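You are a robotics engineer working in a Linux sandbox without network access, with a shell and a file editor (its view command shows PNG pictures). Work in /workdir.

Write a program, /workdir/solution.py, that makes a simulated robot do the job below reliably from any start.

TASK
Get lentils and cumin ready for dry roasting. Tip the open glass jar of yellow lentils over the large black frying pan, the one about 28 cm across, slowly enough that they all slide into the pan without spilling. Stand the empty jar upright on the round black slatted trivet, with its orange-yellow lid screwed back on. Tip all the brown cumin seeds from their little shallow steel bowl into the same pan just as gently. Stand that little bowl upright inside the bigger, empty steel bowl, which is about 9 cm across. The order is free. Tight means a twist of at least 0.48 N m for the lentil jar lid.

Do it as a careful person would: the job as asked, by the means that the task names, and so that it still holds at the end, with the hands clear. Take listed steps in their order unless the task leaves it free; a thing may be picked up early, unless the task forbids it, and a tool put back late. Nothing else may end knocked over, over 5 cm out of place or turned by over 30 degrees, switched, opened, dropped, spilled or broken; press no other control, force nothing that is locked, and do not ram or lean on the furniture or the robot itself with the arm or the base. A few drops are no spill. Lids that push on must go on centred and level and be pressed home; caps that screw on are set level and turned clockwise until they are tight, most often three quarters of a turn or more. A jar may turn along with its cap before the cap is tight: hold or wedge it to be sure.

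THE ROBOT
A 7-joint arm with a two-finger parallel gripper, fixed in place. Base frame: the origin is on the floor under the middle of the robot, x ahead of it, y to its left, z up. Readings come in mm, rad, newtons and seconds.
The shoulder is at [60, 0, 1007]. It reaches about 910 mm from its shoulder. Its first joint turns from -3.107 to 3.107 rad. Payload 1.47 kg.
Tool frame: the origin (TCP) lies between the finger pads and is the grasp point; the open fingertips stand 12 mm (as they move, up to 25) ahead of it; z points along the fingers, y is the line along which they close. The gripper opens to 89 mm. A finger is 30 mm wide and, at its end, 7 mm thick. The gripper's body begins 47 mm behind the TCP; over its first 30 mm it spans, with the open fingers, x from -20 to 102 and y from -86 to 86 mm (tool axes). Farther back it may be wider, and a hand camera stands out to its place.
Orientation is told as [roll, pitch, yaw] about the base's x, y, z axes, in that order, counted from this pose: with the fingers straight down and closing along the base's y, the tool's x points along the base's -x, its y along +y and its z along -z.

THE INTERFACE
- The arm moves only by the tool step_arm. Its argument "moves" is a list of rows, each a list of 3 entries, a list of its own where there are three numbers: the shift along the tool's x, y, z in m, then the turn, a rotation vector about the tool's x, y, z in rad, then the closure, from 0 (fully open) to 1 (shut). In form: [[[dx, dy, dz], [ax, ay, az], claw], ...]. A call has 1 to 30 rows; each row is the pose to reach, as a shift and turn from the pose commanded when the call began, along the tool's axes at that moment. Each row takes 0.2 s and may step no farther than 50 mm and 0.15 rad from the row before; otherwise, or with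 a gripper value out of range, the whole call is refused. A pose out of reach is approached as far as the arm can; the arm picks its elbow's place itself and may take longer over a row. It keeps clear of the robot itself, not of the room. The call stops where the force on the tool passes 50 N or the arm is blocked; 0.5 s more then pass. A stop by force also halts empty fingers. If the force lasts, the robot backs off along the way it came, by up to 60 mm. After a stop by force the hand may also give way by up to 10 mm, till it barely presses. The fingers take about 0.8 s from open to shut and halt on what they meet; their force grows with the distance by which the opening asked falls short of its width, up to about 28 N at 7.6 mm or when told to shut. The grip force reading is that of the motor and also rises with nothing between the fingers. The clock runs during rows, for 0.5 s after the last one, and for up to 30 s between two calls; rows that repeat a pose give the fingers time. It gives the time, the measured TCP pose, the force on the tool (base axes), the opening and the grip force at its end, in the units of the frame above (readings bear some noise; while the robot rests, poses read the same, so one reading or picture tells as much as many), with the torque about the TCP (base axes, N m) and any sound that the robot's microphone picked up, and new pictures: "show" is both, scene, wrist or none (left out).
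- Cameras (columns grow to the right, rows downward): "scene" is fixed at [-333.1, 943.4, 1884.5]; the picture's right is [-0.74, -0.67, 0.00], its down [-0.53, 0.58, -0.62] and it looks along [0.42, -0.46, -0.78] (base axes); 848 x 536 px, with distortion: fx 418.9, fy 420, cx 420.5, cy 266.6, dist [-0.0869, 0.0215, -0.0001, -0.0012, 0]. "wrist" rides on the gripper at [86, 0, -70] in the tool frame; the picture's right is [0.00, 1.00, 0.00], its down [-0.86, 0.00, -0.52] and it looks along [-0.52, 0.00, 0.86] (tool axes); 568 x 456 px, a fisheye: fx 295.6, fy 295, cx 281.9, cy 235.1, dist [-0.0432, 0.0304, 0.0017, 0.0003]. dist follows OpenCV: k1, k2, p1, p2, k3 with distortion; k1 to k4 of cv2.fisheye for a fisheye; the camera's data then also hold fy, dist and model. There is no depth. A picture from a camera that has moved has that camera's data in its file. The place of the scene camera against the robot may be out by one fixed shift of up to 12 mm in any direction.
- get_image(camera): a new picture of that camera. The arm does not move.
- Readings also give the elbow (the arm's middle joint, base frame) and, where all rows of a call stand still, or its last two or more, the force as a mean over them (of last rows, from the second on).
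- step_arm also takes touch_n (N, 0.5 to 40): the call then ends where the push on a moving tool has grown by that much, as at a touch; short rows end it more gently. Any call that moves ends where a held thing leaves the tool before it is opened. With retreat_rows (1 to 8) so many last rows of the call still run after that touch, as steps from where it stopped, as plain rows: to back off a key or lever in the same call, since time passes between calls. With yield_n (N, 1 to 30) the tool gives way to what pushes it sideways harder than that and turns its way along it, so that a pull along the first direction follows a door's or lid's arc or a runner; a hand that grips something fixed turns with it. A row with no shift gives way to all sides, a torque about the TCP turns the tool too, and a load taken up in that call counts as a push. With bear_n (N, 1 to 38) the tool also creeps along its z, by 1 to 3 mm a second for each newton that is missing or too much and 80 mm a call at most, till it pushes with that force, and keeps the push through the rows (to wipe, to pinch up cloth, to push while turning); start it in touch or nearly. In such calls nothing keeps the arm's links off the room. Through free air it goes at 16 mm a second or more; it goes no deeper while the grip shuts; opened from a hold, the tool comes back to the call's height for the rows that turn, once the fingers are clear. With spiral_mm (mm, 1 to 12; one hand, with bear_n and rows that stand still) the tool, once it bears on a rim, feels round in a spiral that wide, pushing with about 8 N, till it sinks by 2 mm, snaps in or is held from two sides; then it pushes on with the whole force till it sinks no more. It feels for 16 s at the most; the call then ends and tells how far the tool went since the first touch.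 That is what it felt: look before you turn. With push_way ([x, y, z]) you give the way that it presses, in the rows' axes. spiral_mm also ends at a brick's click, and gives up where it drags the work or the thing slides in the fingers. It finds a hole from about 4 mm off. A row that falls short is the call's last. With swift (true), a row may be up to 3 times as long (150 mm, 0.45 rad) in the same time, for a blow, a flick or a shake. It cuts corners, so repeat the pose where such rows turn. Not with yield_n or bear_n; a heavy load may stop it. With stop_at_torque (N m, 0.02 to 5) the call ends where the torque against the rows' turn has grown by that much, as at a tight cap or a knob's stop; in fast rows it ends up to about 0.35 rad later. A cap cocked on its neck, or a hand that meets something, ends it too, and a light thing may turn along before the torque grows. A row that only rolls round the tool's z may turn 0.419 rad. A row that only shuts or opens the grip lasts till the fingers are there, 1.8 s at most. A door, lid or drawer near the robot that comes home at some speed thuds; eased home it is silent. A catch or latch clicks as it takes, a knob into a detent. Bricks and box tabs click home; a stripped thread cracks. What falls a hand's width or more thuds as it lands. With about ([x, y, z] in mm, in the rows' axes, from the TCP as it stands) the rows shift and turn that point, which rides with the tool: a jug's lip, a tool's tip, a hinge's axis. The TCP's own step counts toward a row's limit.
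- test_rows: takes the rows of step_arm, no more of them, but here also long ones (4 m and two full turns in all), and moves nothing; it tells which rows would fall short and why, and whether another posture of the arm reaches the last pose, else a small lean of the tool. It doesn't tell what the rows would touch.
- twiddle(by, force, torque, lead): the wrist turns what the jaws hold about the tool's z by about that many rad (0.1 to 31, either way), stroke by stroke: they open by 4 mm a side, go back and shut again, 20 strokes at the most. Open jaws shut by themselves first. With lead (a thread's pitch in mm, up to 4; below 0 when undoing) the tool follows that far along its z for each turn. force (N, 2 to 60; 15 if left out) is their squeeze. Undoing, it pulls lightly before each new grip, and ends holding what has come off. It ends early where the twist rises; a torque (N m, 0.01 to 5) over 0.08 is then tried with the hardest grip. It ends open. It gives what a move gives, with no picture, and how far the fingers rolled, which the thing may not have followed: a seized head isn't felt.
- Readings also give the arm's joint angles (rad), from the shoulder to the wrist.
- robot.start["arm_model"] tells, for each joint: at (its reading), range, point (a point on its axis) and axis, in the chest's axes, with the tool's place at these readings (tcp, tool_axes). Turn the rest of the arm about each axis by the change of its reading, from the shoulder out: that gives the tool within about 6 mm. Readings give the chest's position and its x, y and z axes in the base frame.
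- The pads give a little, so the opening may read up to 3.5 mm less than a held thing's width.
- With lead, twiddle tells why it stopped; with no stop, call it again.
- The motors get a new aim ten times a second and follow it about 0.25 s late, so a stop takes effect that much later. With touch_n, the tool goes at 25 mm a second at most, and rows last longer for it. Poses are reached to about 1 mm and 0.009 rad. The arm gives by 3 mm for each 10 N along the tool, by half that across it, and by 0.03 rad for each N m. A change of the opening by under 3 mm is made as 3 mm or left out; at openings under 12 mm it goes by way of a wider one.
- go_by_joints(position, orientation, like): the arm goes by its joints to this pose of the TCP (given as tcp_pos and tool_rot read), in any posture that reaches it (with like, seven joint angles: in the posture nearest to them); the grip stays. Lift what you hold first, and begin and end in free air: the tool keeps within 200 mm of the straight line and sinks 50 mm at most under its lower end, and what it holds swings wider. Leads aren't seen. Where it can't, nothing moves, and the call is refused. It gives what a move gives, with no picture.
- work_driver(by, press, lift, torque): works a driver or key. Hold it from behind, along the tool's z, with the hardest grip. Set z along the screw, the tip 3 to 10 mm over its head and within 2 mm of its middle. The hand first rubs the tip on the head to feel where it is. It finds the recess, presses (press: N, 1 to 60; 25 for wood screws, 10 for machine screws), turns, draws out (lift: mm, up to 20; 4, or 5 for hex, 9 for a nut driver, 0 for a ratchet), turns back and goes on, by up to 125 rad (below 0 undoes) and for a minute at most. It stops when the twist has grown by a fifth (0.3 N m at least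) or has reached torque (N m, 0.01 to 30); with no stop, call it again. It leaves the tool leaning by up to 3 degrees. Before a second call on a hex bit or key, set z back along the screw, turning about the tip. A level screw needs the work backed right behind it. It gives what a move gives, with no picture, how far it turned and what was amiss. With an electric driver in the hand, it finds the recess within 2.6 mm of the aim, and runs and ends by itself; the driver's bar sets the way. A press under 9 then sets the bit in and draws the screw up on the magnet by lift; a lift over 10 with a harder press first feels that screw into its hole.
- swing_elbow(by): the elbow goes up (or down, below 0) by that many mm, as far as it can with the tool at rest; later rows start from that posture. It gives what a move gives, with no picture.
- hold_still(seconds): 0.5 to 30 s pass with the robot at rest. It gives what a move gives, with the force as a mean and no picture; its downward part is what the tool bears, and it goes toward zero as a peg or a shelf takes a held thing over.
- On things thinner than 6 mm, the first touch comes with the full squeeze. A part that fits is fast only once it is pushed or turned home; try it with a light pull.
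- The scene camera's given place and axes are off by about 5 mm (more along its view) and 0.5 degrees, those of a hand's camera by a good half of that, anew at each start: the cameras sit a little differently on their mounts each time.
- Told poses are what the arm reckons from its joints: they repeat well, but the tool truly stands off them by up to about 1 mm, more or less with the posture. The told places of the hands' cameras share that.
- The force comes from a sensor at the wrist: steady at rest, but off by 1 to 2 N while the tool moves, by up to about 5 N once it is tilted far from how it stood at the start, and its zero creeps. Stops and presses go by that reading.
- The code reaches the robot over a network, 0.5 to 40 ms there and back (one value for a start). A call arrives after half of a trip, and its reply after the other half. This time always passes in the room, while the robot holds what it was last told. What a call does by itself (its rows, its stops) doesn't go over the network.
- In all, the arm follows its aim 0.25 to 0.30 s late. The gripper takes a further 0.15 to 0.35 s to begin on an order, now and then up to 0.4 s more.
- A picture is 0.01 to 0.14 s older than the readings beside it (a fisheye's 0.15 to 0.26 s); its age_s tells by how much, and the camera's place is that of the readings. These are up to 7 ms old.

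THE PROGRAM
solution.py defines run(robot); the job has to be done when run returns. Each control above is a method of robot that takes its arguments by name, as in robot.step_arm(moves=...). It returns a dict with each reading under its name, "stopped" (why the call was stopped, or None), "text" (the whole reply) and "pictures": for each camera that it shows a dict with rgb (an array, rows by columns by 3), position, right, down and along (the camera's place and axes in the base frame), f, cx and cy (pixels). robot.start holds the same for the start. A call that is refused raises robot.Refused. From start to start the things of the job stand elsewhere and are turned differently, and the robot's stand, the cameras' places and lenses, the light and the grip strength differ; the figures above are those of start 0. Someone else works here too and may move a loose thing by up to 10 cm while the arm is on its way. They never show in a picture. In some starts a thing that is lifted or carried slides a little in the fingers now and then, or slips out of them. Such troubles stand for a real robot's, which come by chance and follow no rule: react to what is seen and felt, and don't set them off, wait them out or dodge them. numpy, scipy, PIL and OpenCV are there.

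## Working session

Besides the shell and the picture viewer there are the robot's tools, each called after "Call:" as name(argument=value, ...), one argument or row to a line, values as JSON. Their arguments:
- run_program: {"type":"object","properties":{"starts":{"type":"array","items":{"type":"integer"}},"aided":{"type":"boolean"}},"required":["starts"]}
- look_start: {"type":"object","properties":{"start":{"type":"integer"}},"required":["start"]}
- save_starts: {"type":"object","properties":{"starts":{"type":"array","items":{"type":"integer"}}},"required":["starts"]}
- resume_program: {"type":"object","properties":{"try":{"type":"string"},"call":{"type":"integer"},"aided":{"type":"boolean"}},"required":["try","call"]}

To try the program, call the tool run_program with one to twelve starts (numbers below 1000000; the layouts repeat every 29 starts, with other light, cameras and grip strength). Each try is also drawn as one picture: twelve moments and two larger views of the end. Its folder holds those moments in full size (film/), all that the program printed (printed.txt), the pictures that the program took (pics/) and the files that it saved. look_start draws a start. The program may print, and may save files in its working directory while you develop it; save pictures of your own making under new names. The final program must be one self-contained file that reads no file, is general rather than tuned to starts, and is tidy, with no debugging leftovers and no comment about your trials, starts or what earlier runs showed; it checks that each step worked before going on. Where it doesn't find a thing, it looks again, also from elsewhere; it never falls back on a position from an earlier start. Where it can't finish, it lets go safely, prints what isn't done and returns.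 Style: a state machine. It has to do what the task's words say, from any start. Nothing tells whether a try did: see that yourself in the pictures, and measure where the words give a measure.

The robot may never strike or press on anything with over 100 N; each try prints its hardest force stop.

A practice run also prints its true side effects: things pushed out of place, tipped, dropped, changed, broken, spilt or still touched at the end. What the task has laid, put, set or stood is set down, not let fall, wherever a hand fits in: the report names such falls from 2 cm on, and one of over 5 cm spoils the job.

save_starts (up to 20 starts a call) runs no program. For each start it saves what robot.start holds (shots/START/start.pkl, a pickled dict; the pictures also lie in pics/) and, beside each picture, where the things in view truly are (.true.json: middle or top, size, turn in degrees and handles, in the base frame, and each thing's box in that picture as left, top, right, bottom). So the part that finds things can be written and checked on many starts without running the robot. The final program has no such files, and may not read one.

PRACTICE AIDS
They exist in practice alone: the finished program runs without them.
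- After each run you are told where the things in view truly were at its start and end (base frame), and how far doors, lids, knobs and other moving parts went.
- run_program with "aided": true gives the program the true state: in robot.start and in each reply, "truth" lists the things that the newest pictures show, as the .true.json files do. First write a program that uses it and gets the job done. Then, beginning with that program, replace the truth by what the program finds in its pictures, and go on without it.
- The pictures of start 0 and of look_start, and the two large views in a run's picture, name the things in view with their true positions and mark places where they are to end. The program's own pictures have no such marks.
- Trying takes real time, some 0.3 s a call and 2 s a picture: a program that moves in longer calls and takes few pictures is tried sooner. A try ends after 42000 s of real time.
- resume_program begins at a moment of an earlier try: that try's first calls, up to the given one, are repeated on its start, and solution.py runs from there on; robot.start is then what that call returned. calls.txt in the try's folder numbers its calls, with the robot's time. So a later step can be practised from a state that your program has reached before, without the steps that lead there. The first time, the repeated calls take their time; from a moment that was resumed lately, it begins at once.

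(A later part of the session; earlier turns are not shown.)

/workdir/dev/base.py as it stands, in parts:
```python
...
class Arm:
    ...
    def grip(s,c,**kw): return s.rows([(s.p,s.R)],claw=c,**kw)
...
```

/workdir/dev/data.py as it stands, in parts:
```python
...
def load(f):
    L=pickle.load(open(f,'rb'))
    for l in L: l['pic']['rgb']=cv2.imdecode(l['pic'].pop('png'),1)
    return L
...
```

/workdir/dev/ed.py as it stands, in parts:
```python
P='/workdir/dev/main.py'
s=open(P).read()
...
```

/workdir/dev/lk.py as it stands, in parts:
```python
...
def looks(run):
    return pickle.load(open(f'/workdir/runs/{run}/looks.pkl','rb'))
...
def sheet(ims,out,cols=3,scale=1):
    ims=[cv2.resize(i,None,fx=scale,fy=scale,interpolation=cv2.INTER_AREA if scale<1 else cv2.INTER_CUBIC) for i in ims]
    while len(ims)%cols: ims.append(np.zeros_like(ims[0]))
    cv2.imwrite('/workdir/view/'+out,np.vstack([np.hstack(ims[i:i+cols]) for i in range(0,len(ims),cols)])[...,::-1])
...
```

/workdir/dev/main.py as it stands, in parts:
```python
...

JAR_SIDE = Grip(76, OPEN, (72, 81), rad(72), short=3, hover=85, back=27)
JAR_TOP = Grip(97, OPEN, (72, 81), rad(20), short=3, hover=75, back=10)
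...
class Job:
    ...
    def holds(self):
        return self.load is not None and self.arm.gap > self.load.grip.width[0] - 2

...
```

```bash
cd /workdir && cat > dev/gaps.py <<'E'
import glob,re,sys,collections
rows=[]
for f in sorted(glob.glob('runs/05[0-9]_start*/trace.txt')+glob.glob('runs/04[0-9]_start*/trace.txt')):
    cur=None
    for l in open(f):
        m=re.match(r'(\d+) (\d+)s (\S+) (\[.*?\]) F(\[.*?\]) T\S+ g([\d.]+)',l)
        if not m: continue
        n,t,tag,p,F,g=m.groups(); g=float(g)
        if tag.endswith('take/nudge'):
            cur=dict(f=f.split('/')[1],n=int(n),tag=tag,g0=g,gs=[]); rows.append(cur)
        elif cur is not None:
            if 'let_go' in tag or 'recover' in tag or 'screw_lid' in tag or 'take/' in tag:
                cur['end']=tag.split('/')[0] if 'recover' in tag else 'ok'; cur=None
            else: cur['gs'].append((g,int(n),tag.split('/',1)[-1]))
by=collections.defaultdict(list)
for r in rows:
    if r['gs']:
        by[r['tag']].append(r)
for k,v in by.items():
    print(k,len(v),'g0',min(r['g0'] for r in v),max(r['g0'] for r in v))
    for r in sorted(v,key=lambda r:min(r['gs'])[0]-r['g0']):
        d=min(r['gs'])[0]-r['g0']
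        if -12<d<-0.9: print('    ',r['f'],r['n'],r['g0'],min(r['gs']),round(d,1),r.get('end'))
E
python dev/gaps.py
```

```text
empty_jar/empty/take/nudge 63 g0 74.9 77.6
     053_start68 58 77.1 (74.8, 68, 'empty/pour/go') -2.3 ok
     052_start115 56 77.1 (74.9, 68, 'empty/stand_at/carry/go') -2.2 ok
     053_start64 60 76.8 (74.8, 68, 'empty/pour/go') -2.0 ok
     056_start64 61 76.8 (74.8, 73, 'empty/stand_at/carry/go') -2.0 ok
     056_start84 60 76.8 (74.8, 72, 'empty/stand_at/carry/go') -2.0 ok
     042_start20 39 76.4 (74.8, 46, 'empty/pour/go') -1.6 ok
     042_start26 39 76.4 (74.8, 49, 'empty/pour/go') -1.6 ok
     052_start202 56 76.5 (74.9, 70, 'empty/stand_at/lower/go') -1.6 ok
     042_start3 56 76.4 (74.9, 67, 'empty/stand_at/carry/go') -1.5 ok
     055_start82 39 77.2 (75.9, 49, 'empty/stand_at/carry/lift_to/go') -1.3 ok
     053_start61 39 76.0 (74.8, 41, 'empty/pour/carry/go') -1.2 ok
     055_start84 59 76.3 (75.1, 66, 'empty/pour/go') -1.2 ok
     055_start85 39 76.4 (75.2, 40, 'empty/pour/carry/lift_to/go') -1.2 ok
     052_start112 43 77.6 (76.4, 55, 'empty/stand_at/carry/go') -1.2 ok
     042_start24 59 75.9 (74.9, 61, 'empty/pour/carry/go') -1.0 ok
cap_jar/take/nudge 56 g0 67.5 68.9
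stand_jar/take/nudge 60 g0 75.1 77.7
     042_start19 220 76.8 (68.8, 221, 'stand_on/carry/lift_to/go') -8.0 recover
     053_start64 152 76.3 (68.4, 153, 'stand_on/carry/lift_to/go') -7.9 recover
     042_start20 130 75.6 (68.7, 131, 'stand_on/carry/lift_to/go') -6.9 recover
     055_start84 155 75.1 (69.3, 157, 'stand_on/carry/go') -5.8 recover
     052_start112 187 76.0 (75.1, 189, 'stand_on/carry/go') -0.9 ok
empty_bowl/empty/take/nudge 57 g0 59.5 62.0
     055_start84 214 60.9 (49.6, 223, 'empty/pour/go') -11.3 recover
     055_start75 156 61.2 (58.9, 168, 'empty/stand_at/carry/go') -2.3 ok
     042_start20 191 61.6 (60.3, 203, 'empty/stand_at/carry/go') -1.3 ok
     053_start68 174 61.6 (60.3, 191, 'empty/stand_at/lower/touch_down/nudge') -1.3 ok
     042_start3 182 61.6 (60.4, 191, 'empty/pour/go') -1.2 ok
     042_start26 178 60.4 (59.2, 190, 'empty/stand_at/carry/go') -1.2 ok
     042_start24 174 61.7 (60.7, 184, 'empty/pour/go') -1.0 ok
nest_bowl/take/nudge 62 g0 8.0 40.7
     055_start77 211 8.4 (0.0, 212, 'stand_on/carry/lift_to/go') -8.4 recover
     050_start202 13 8.0 (0.0, 35, 'stand_on/find/inspect/look_down_on/travel/go') -8.0 None
     053_start68 212 8.8 (7.1, 214, 'stand_on/carry/go') -1.7 ok
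     053_start69 233 9.2 (7.5, 234, 'stand_on/carry/lift_to/go') -1.7 ok
     053_start74 211 9.2 (7.6, 215, 'stand_on/lower/go') -1.6 ok
     052_start112 267 8.8 (7.5, 268, 'stand_on/carry/lift_to/go') -1.3 ok
     052_start99 212 9.0 (7.7, 213, 'stand_on/carry/lift_to/go') -1.3 ok
     053_start73 203 9.0 (7.7, 204, 'stand_on/carry/lift_to/go') -1.3 ok
     056_start120 220 9.0 (7.7, 221, 'stand_on/carry/lift_to/go') -1.3 ok
     053_start61 213 8.8 (7.6, 214, 'stand_on/carry/lift_to/go') -1.2 ok
     053_start63 203 8.8 (7.6, 205, 'stand_on/carry/go') -1.2 ok
     053_start64 232 8.8 (7.6, 233, 'stand_on/carry/lift_to/go') -1.2 ok
     055_start60 211 8.8 (7.6, 212, 'stand_on/carry/lift_to/go') -1.2 ok
     056_start204 216 8.8 (7.6, 217, 'stand_on/carry/lift_to/go') -1.2 ok
     056_start64 230 8.8 (7.6, 231, 'stand_on/carry/lift_to/go') -1.2 ok
     056_start80 216 8.8 (7.6, 217, 'stand_on/carry/lift_to/go') -1.2 ok
     056_start77 239 8.4 (7.2, 245, 'stand_on/lower/touch_down/nudge') -1.2 ok
     052_start107 211 8.7 (7.5, 212, 'stand_on/carry/lift_to/go') -1.2 ok
     055_start77 228 8.7 (7.5, 230, 'stand_on/carry/go') -1.2 ok
     056_start125 229 8.6 (7.4, 230, 'stand_on/carry/lift_to/go') -1.2 ok
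     052_start202 236 8.8 (7.7, 237, 'stand_on/carry/lift_to/go') -1.1 ok
     052_start205 192 8.8 (7.7, 193, 'stand_on/carry/lift_to/go') -1.1 ok
     053_start96 211 8.8 (7.7, 212, 'stand_on/carry/lift_to/go') -1.1 ok
     056_start96 219 8.8 (7.7, 225, 'stand_on/lower/touch_down/nudge') -1.1 ok
     052_start108 200 8.7 (7.6, 205, 'stand_on/lower/touch_down/nudge') -1.1 ok
     052_start115 234 8.7 (7.6, 235, 'stand_on/carry/lift_to/go') -1.1 ok
     053_start62 245 8.7 (7.6, 246, 'stand_on/carry/lift_to/go') -1.1 ok
     053_start72 191 8.7 (7.6, 192, 'stand_on/carry/lift_to/go') -1.1 ok
     052_start94 211 8.6 (7.6, 212, 'stand_on/carry/lift_to/go') -1.0 ok
     055_start82 209 8.9 (7.9, 210, 'stand_on/carry/lift_to/go') -1.0 ok
     055_start75 192 8.5 (7.6, 193, 'stand_on/carry/lift_to/go') -0.9 ok
     055_start76 200 8.8 (7.9, 201, 'stand_on/carry/lift_to/go') -0.9 ok
     055_start80 192 8.5 (7.6, 193, 'stand_on/carry/lift_to/go') -0.9 ok
     056_start107 220 8.4 (7.5, 221, 'stand_on/carry/lift_to/go') -0.9 ok
     056_start84 232 8.4 (7.5, 233, 'stand_on/carry/lift_to/go') -0.9 ok
empty_jar/shift/take/nudge 23 g0 75.2 77.6
     052_start202 36 77.6 (71.5, 41, 'shift/stand_at/lower/touch_down/nudge') -6.1 ok
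     056_start77 36 75.6 (71.1, 38, 'shift/stand_at/carry/go') -4.5 recover
empty_bowl/shift/take/nudge 13 g0 59.6 61.6
```

```bash
cd /workdir && grep -n "empty_bowl" runs/056_start64/trace.txt | cut -c1-250 | head -60; cat dev/lk.py
```

```text
185:184 346s empty_bowl/find/inspect/look_down_on/travel/go [370.6, 478.9, 1089.7] F[-0.2, -0.3, -0.2] T0.01 g88.8 q[1.0, 0.0, 0.0, 1.8, -0.0, 1.0, 0.0]   | 
186:185 look empty_bowl/find/inspect/look_down_on/look 
187:186 347s empty_bowl/empty/take/travel/rise [369.3, 478.5, 1140.0] F[0.4, -0.2, 0.2] T0.02 g88.8 q[1.0, 0.0, 0.0, 1.6, -0.0, 1.1, -0.0]   | 
188:187 348s empty_bowl/empty/take/travel/unfold [395.3, 518.7, 1140.3] F[-0.1, -0.5, -0.3] T-0.01 g88.8 q[1.0, -0.1, 0.0, 2.1, 0.0, 0.2, -0.0]   | 
189:188 350s empty_bowl/empty/take/travel/go [394.9, 518.1, 1089.5] F[0.1, -0.4, -0.1] T0.0 g88.8 q[1.0, -0.0, 0.0, 2.2, -0.0, 0.1, -0.0]   | 
190:189 352s empty_bowl/empty/take/travel/go [395.5, 519.3, 1003.3] F[-0.0, -0.5, -0.4] T-0.01 g88.8 q[1.1, 0.1, -0.1, 2.3, -0.2, -0.2, 0.2]   | 
191:190 look empty_bowl/empty/take/still_at/look 
192:191 353s empty_bowl/empty/take/set_gap/nudge [395.6, 519.3, 1003.4] F[-0.1, -0.6, -0.3] T0.0 g74.0 q[1.1, 0.1, -0.1, 2.3, -0.2, -0.2, 0.2]   | 
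193:192 356s empty_bowl/empty/take/go [395.0, 517.8, 942.2] F[-0.2, -0.3, -0.1] T-0.03 g74.0 q[1.1, 0.2, -0.1, 2.3, -0.1, -0.3, 0.1]   | 
194:193 358s empty_bowl/empty/take/set_gap/nudge [394.9, 517.8, 942.5] F[-0.2, -0.4, 0.2] T-0.02 g60.4 q[1.1, 0.2, -0.1, 2.3, -0.1, -0.3, 0.1]   | 
195:194 359s empty_bowl/empty/take/nudge [394.9, 517.8, 942.5] F[-0.2, -0.4, 0.3] T-0.03 g60.4 q[1.1, 0.2, -0.1, 2.3, -0.1, -0.3, 0.1]   | 
196:195 362s empty_bowl/empty/pour/carry/lift_to/go [395.2, 518.2, 1008.2] F[0.2, -0.5, -0.7] T0.03 g60.4 q[1.1, 0.1, -0.1, 2.3, -0.1, -0.3, 0.1]   | cumin [399, 528, 993] y-81 t7
197:196 367s empty_bowl/empty/pour/carry/go [76.5, 639.7, 1007.0] F[0.1, -0.3, -0.6] T-0.02 g60.4 q[1.5, 0.2, 0.1, 2.2, 0.0, -0.3, -0.1]   | cumin [75, 650, 991] y-49 t6
198:197 370s empty_bowl/empty/pour/go [77.2, 637.9, 1080.2] F[-0.1, -0.5, -0.6] T-0.03 g60.4 q[1.5, 0.1, 0.0, 2.2, -0.0, -0.4, -0.3]   | cumin [78, 651, 1067] y-40 t23
199:198 look empty_bowl/empty/pour/look 
200:199 372s empty_bowl/empty/pour/go [77.7, 704.6, 1065.0] F[-0.1, -0.5, -0.8] T-0.05 g60.4 q[1.5, 0.4, 0.0, 2.0, -0.0, -0.7, -0.4]   | cumin [78, 720, 1055] y-39 t33
201:200 376s empty_bowl/empty/pour/go [77.4, 704.1, 1054.6] F[-0.1, -0.4, -0.6] T-0.02 g60.4 q[1.6, 0.5, -0.1, 2.0, -0.1, -0.8, -0.9]   | cumin [82, 720, 1047] y-36 t58
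202:201 383s empty_bowl/empty/pour/go [77.8, 704.4, 1055.1] F[0.0, -0.7, -0.4] T-0.04 g60.4 q[1.8, 0.5, -0.4, 2.0, -0.1, -0.8, -1.5]   | cumin [84, 721, 1053] y-55 t92
203:202 390s empty_bowl/empty/pour/go [77.5, 703.9, 1054.7] F[-0.1, -0.6, -0.6] T-0.05 g59.5 q[2.0, 0.6, -0.6, 2.0, -0.1, -0.9, -2.1]   | cumin [80, 720, 1056] y-121 t120
204:203 393s empty_bowl/empty/pour/go [78.1, 703.5, 1055.1] F[0.1, -0.9, -0.3] T-0.01 g59.5 q[2.0, 0.6, -0.7, 2.0, -0.2, -0.9, -2.1]   | cumin [80, 719, 1057] y-129 t124
205:204 398s empty_bowl/empty/pour/go [77.0, 703.7, 1080.9] F[0.1, -0.6, -1.0] T-0.02 g59.5 q[1.4, 0.3, 0.2, 2.0, 0.2, -0.3, -0.2]   | cumin [75, 716, 1069] y-45 t17
206:205 401s empty_bowl/empty/stand_at/carry/lift_to/go [78.7, 704.0, 1011.7] F[0.0, -0.6, -0.4] T-0.02 g59.5 q[1.4, 0.4, 0.2, 2.0, 0.1, -0.5, -0.2]   | cumin [76, 716, 1000] y-45 t17
207:206 406s empty_bowl/empty/stand_at/carry/go [365.3, 483.8, 1014.7] F[-0.1, -0.6, -0.5] T-0.03 g59.5 q[0.9, -0.0, 0.1, 2.5, 0.0, -0.4, -0.0]   | cumin [369, 493, 1001] y-77 t9
208:207 408s empty_bowl/empty/stand_at/lower/go [365.2, 481.6, 962.5] F[0.1, -0.7, 0.0] T0.03 g59.5 q[0.9, 0.1, 0.1, 2.5, 0.0, -0.4, -0.0]   | cumin [368, 490, 948] y-78 t5
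209:208 409s empty_bowl/empty/stand_at/lower/touch_down/nudge [365.1, 481.5, 962.7] F[0.2, -0.6, -0.1] T0.04 g59.5 q[0.9, 0.1, 0.1, 2.5, 0.0, -0.4, -0.0]   | 
210:209 412s empty_bowl/empty/stand_at/lower/touch_down/nudge [365.8, 482.1, 942.0] F[-0.1, -1.1, 0.4] T0.02 g59.5 q[0.9, 0.1, 0.1, 2.5, 0.1, -0.4, -0.0] STOP:stopped in row 12: the force on the tool changed by as much as was ask  | cumin [368, 491, 
211:210 413s empty_bowl/empty/stand_at/lower/touch_down/nudge [365.8, 482.2, 942.0] F[0.0, -0.7, 2.0] T0.03 g59.5 q[0.9, 0.1, 0.1, 2.5, 0.1, -0.4, -0.0]   | 
212:211 414s empty_bowl/empty/stand_at/let_go/set_gap/nudge [366.0, 482.4, 941.0] F[0.1, -0.6, 1.0] T0.04 g73.6 q[0.9, 0.1, 0.1, 2.5, 0.1, -0.4, -0.0]   | cumin [368, 490, 926] y-77 t0
213:212 417s empty_bowl/empty/stand_at/let_go/go [366.3, 482.2, 1001.0] F[-0.4, -0.6, -0.5] T-0.01 g73.6 q[0.9, -0.0, 0.1, 2.5, -0.1, -0.2, 0.1]   | 
214:213 418s empty_bowl/empty/stand_at/let_go/set_gap/nudge [366.2, 482.1, 1001.4] F[-0.2, -0.7, -0.2] T0.0 g88.8 q[0.9, -0.0, 0.1, 2.5, -0.1, -0.2, 0.1]   | 
215:214 420s empty_bowl/find/inspect/look_down_on/travel/rise [365.1, 482.4, 1140.5] F[0.0, -0.4, 0.0] T0.0 g88.8 q[1.3, -0.2, -0.3, 2.2, -0.2, 0.2, 0.2]   | 
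216:215 422s empty_bowl/find/inspect/look_down_on/travel/unfold [339.7, 441.7, 1140.0] F[0.2, -0.5, -0.2] T0.02 g88.8 q[1.0, -0.1, 0.0, 1.8, 0.0, 1.1, -0.0]   | 
217:216 423s empty_bowl/find/inspect/look_down_on/travel/go [339.7, 442.3, 1089.9] F[0.0, -0.4, -0.4] T0.0 g88.8 q[1.0, -0.1, 0.0, 1.9, 0.0, 1.0, -0.0]   | 
218:217 look empty_bowl/find/inspect/look_down_on/look 
import sys,pickle,importlib.util,numpy as np,cv2
sys.path.insert(0,'/workdir/dev')
import main as M
def looks(run):
    return pickle.load(open(f'/workdir/runs/{run}/looks.pkl','rb'))
def view(l):
    p=dict(l['pic']); p['rgb']=cv2.imdecode(p['png'],1)
    v=M.View(p,l['tcp'],l['axes'],l['gap'],l['mount'])
    if l['load'] is not None: v.hide(l['tcp']+l['load']@l['axes'].T)
    return v
def get(run,n): return [l for l in looks(run) if l['n']==n][0]
def draw(v,circles=(),mask=True):
    im=v.picture['rgb'].copy()
    if mask:
        cs,_=cv2.findContours(v.clear.copy(),cv2.RETR_LIST,cv2.CHAIN_APPROX_NONE); cv2.drawContours(im,cs,-1,(0,255,255),1)
    for k,pl,col in circles:
        for x,y in v.pixels(M.rings(pl,k.base+k.rim_height,k.rim))[0][::2]: cv2.circle(im,(int(round(x)),int(round(y))),1,col,-1)
    return im
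def sheet(ims,out,cols=3,scale=1):
    ims=[cv2.resize(i,None,fx=scale,fy=scale,interpolation=cv2.INTER_AREA if scale<1 else cv2.INTER_CUBIC) for i in ims]
    while len(ims)%cols: ims.append(np.zeros_like(ims[0]))
    cv2.imwrite('/workdir/view/'+out,np.vstack([np.hstack(ims[i:i+cols]) for i in range(0,len(ims),cols)])[...,::-1])
def pic(run,n,gap=89.,mount=(0,0,0)):
    import json
    p=json.load(open(f'/workdir/runs/{run}/pics/{n:03d}_wrist.json'))
    for k in ('position','right','down','along'): p[k]=np.array(p[k])
    p['rgb']=cv2.imread(f'/workdir/runs/{run}/pics/{n:03d}_wrist.png')[...,::-1].copy()
    C=np.column_stack([p['right'],p['down'],p['along']]); c,s=np.cos(np.radians(31.1)),np.sin(np.radians(31.1))
    tool=C@np.column_stack([[0,1,0],[-c,0,-s],[-s,0,c]]).T
    return M.View(p,p['position']-tool@M.CAMERA,tool,gap,np.array(mount,float))
```

```bash
cd /workdir && cat > /tmp/s.py <<'E'
import sys; sys.path.insert(0,'/workdir/dev')
from lk import *
ims=[]
for run in ['056_start64','056_start125','056_start84']:
    L=[l for l in looks(run) if l['tag'].startswith('empty_bowl')][-4:]
    for l in L:
        im=cv2.imdecode(l['pic']['png'],1)[20:400,94:474].copy(); cv2.putText(im,f"{run} {l['n']}",(10,370),0,0.6,(255,0,0),2); ims.append(im)
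sheet(ims,'a.png',4,1.0)
E
python /tmp/s.py
```

```text
(no output)
```

View /workdir/view/a.png

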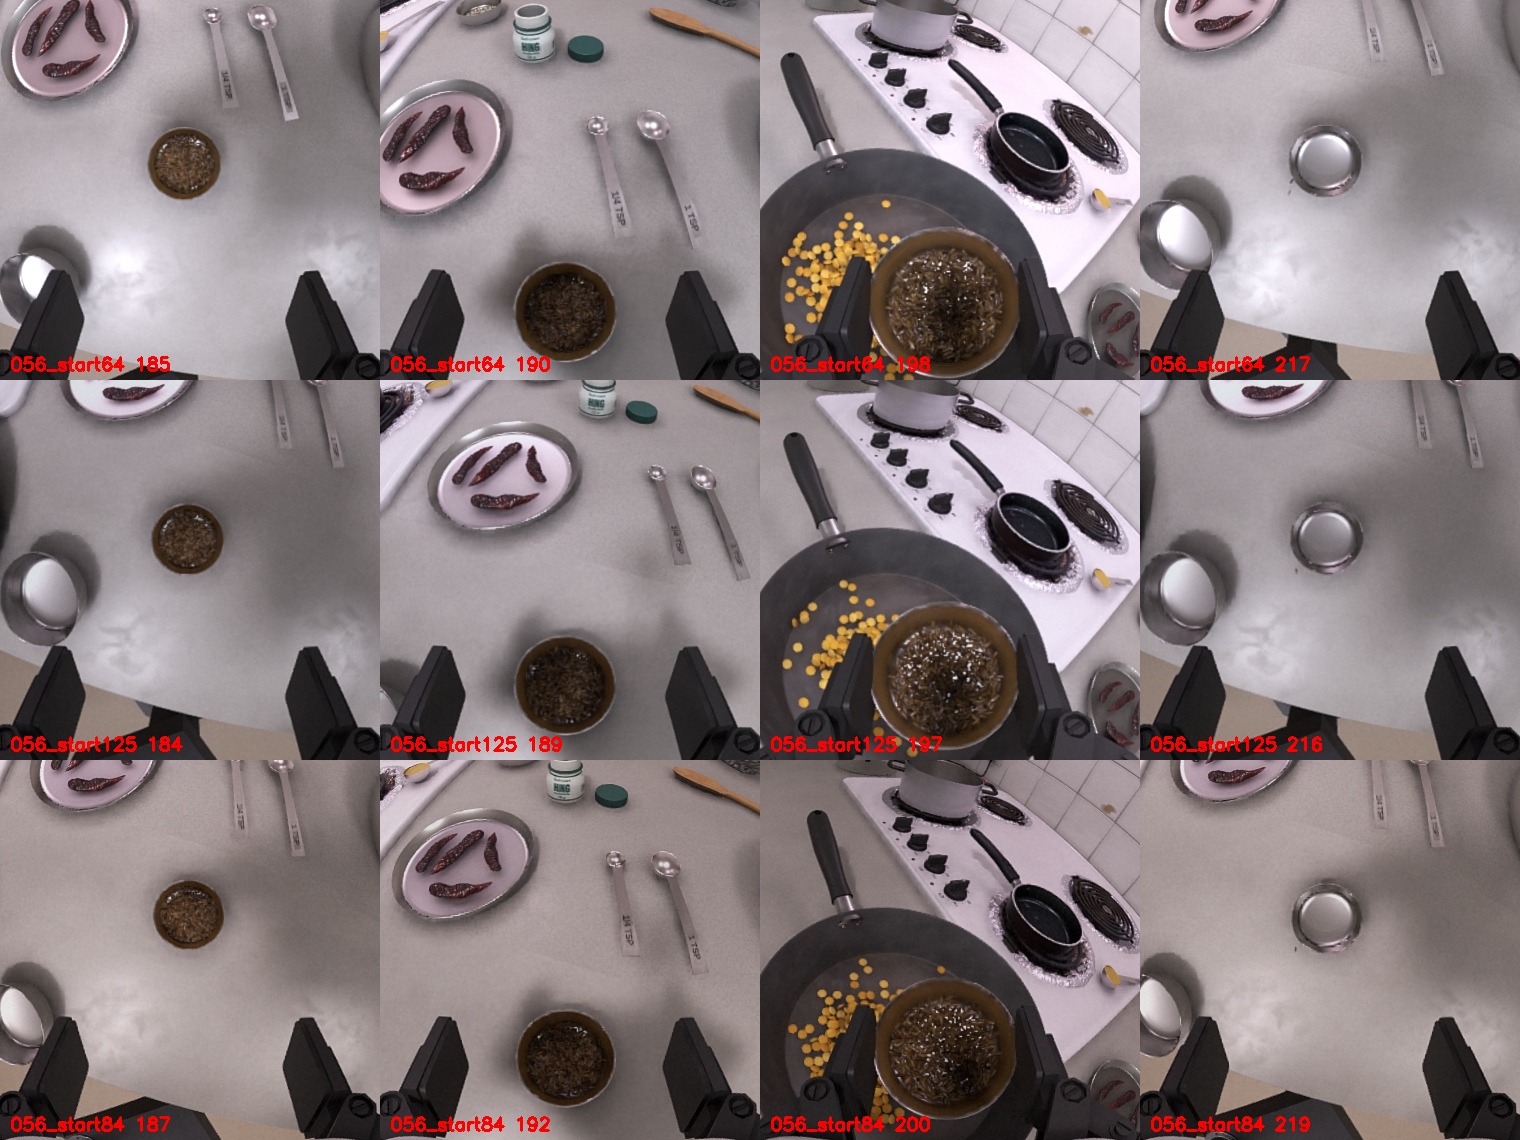

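```bash
cd /workdir && cat > /tmp/s.py <<'E'
import sys,glob; sys.path.insert(0,'/workdir/dev')
from lk import *
ims=[]
for pre in sys.argv[1:]:
  for d in sorted(glob.glob(f'/workdir/runs/{pre}_start*/looks.pkl')):
    run=d.split('/')[-2]
    L=[l for l in looks(run) if l['tag'].startswith('empty_bowl/find')]
    if not L: continue
    l=L[-1]
    im=cv2.imdecode(l['pic']['png'],1)[95:265,197:367].copy(); cv2.putText(im,f"{run}",(5,165),0,0.5,(255,0,0),1); ims.append(im)
sheet(ims,'a.png',8,1.1)
E
python /tmp/s.py 052 053 055 056
```

```text
(no output)
```

View /workdir/view/a.png

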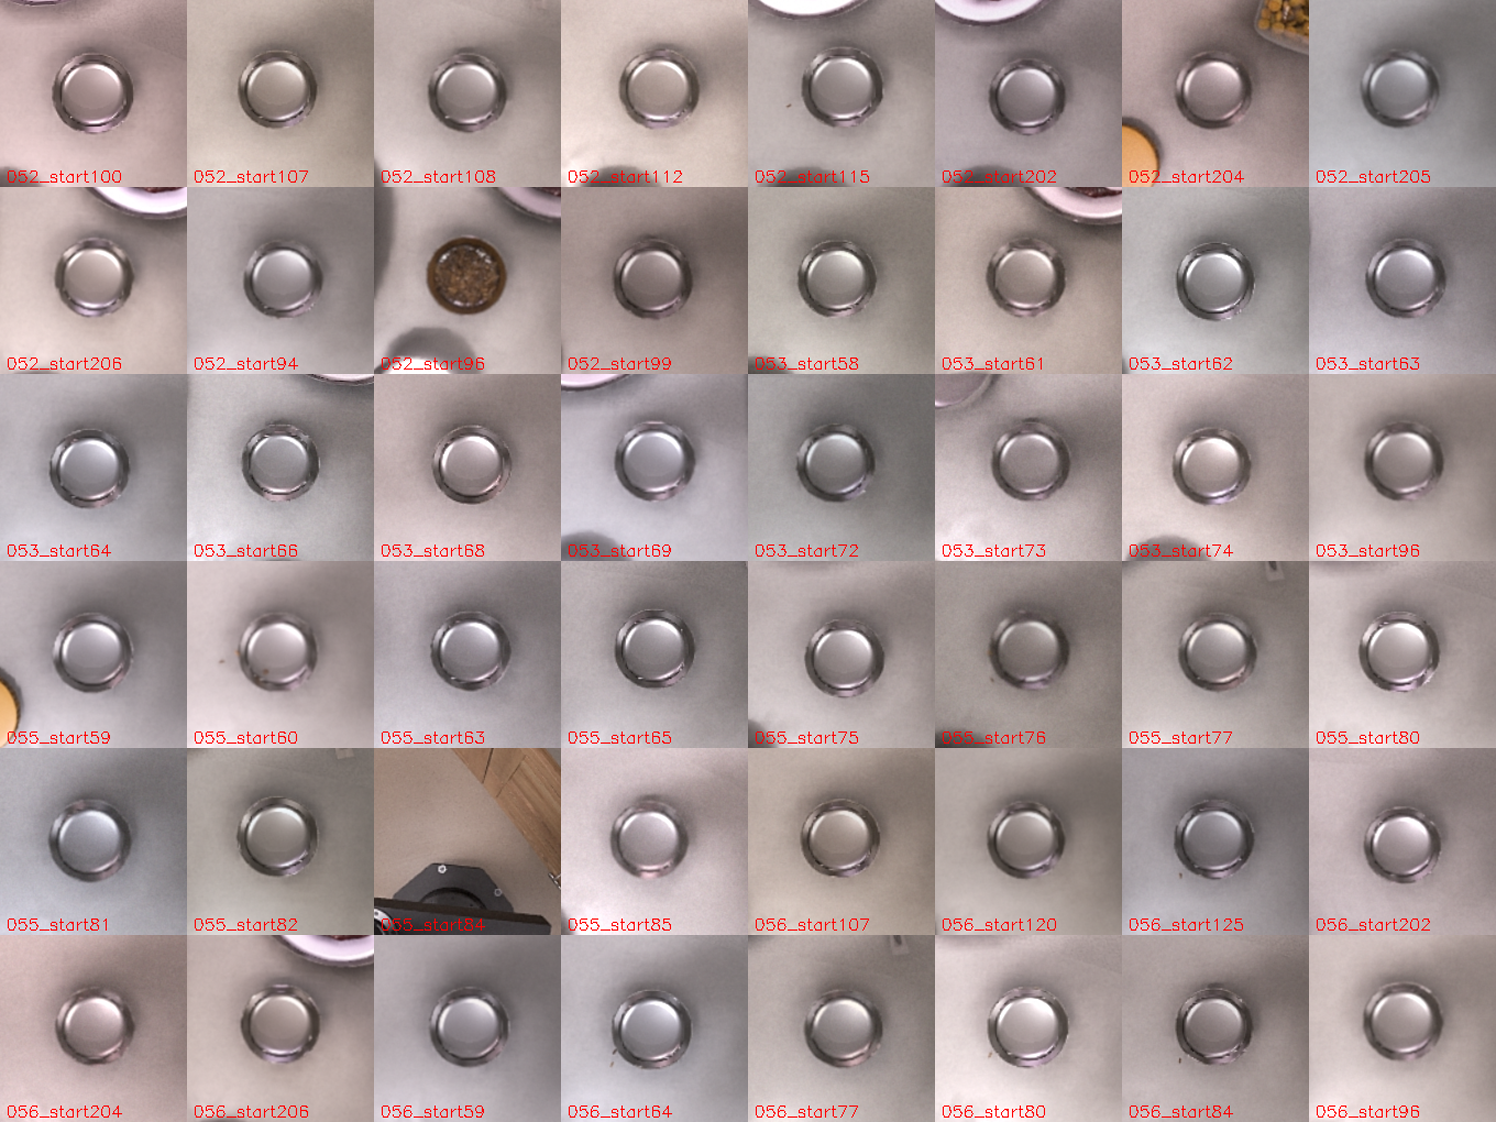

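```bash
cd /workdir && cp dev/main.py dev/main_v4.py && python - <<'E'
p='dev/main.py'; s=open(p).read()
def rep(a,b,n=1):
    global s
    assert s.count(a)==n,(a,s.count(a)); s=s.replace(a,b)
rep("(72, 81)","(73.5, 81)",2)
rep("self.arm.gap > self.load.grip.width[0] - 2","self.arm.gap > self.load.grip.width[0]")
open(p,'w').write(s)
E
awk 'length>120' dev/main.py; python - <<'E'
import ast,re
s=open('/workdir/dev/main.py').read(); t=ast.parse(s)
names=set()
for n in ast.walk(t):
    if isinstance(n,(ast.FunctionDef,ast.ClassDef)): names.add(n.name)
    if isinstance(n,ast.Name) and isinstance(n.ctx,ast.Store): names.add(n.id)
    if isinstance(n,ast.alias): names.add(n.asname or n.name)
    if isinstance(n,ast.arg): names.add(n.arg)
print([n for n in names if len(re.findall(r'\b'+re.escape(n)+r'\b',s))<2])
E
cp dev/main.py solution.py && python -c "import solution" && echo ok; grep -h "screw_lid" runs/05[356]*/trace.txt | grep -o " g[0-9.]*" | sort | uniq -c | sort -k2 | head -20
```

```text
[]
ok
     12  g67.2
     19  g67.5
     23  g67.6
     10  g67.8
      7  g67.9
     52  g68.0
     16  g68.1
      7  g68.2
      5  g68.3
     35  g68.4
      3  g68.5
     42  g68.8
      7  g68.9
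      7  g69.2
     18  g81.5
     30  g81.6
      6  g81.7
      4  g82.0
      6  g82.1
      4  g82.4
```

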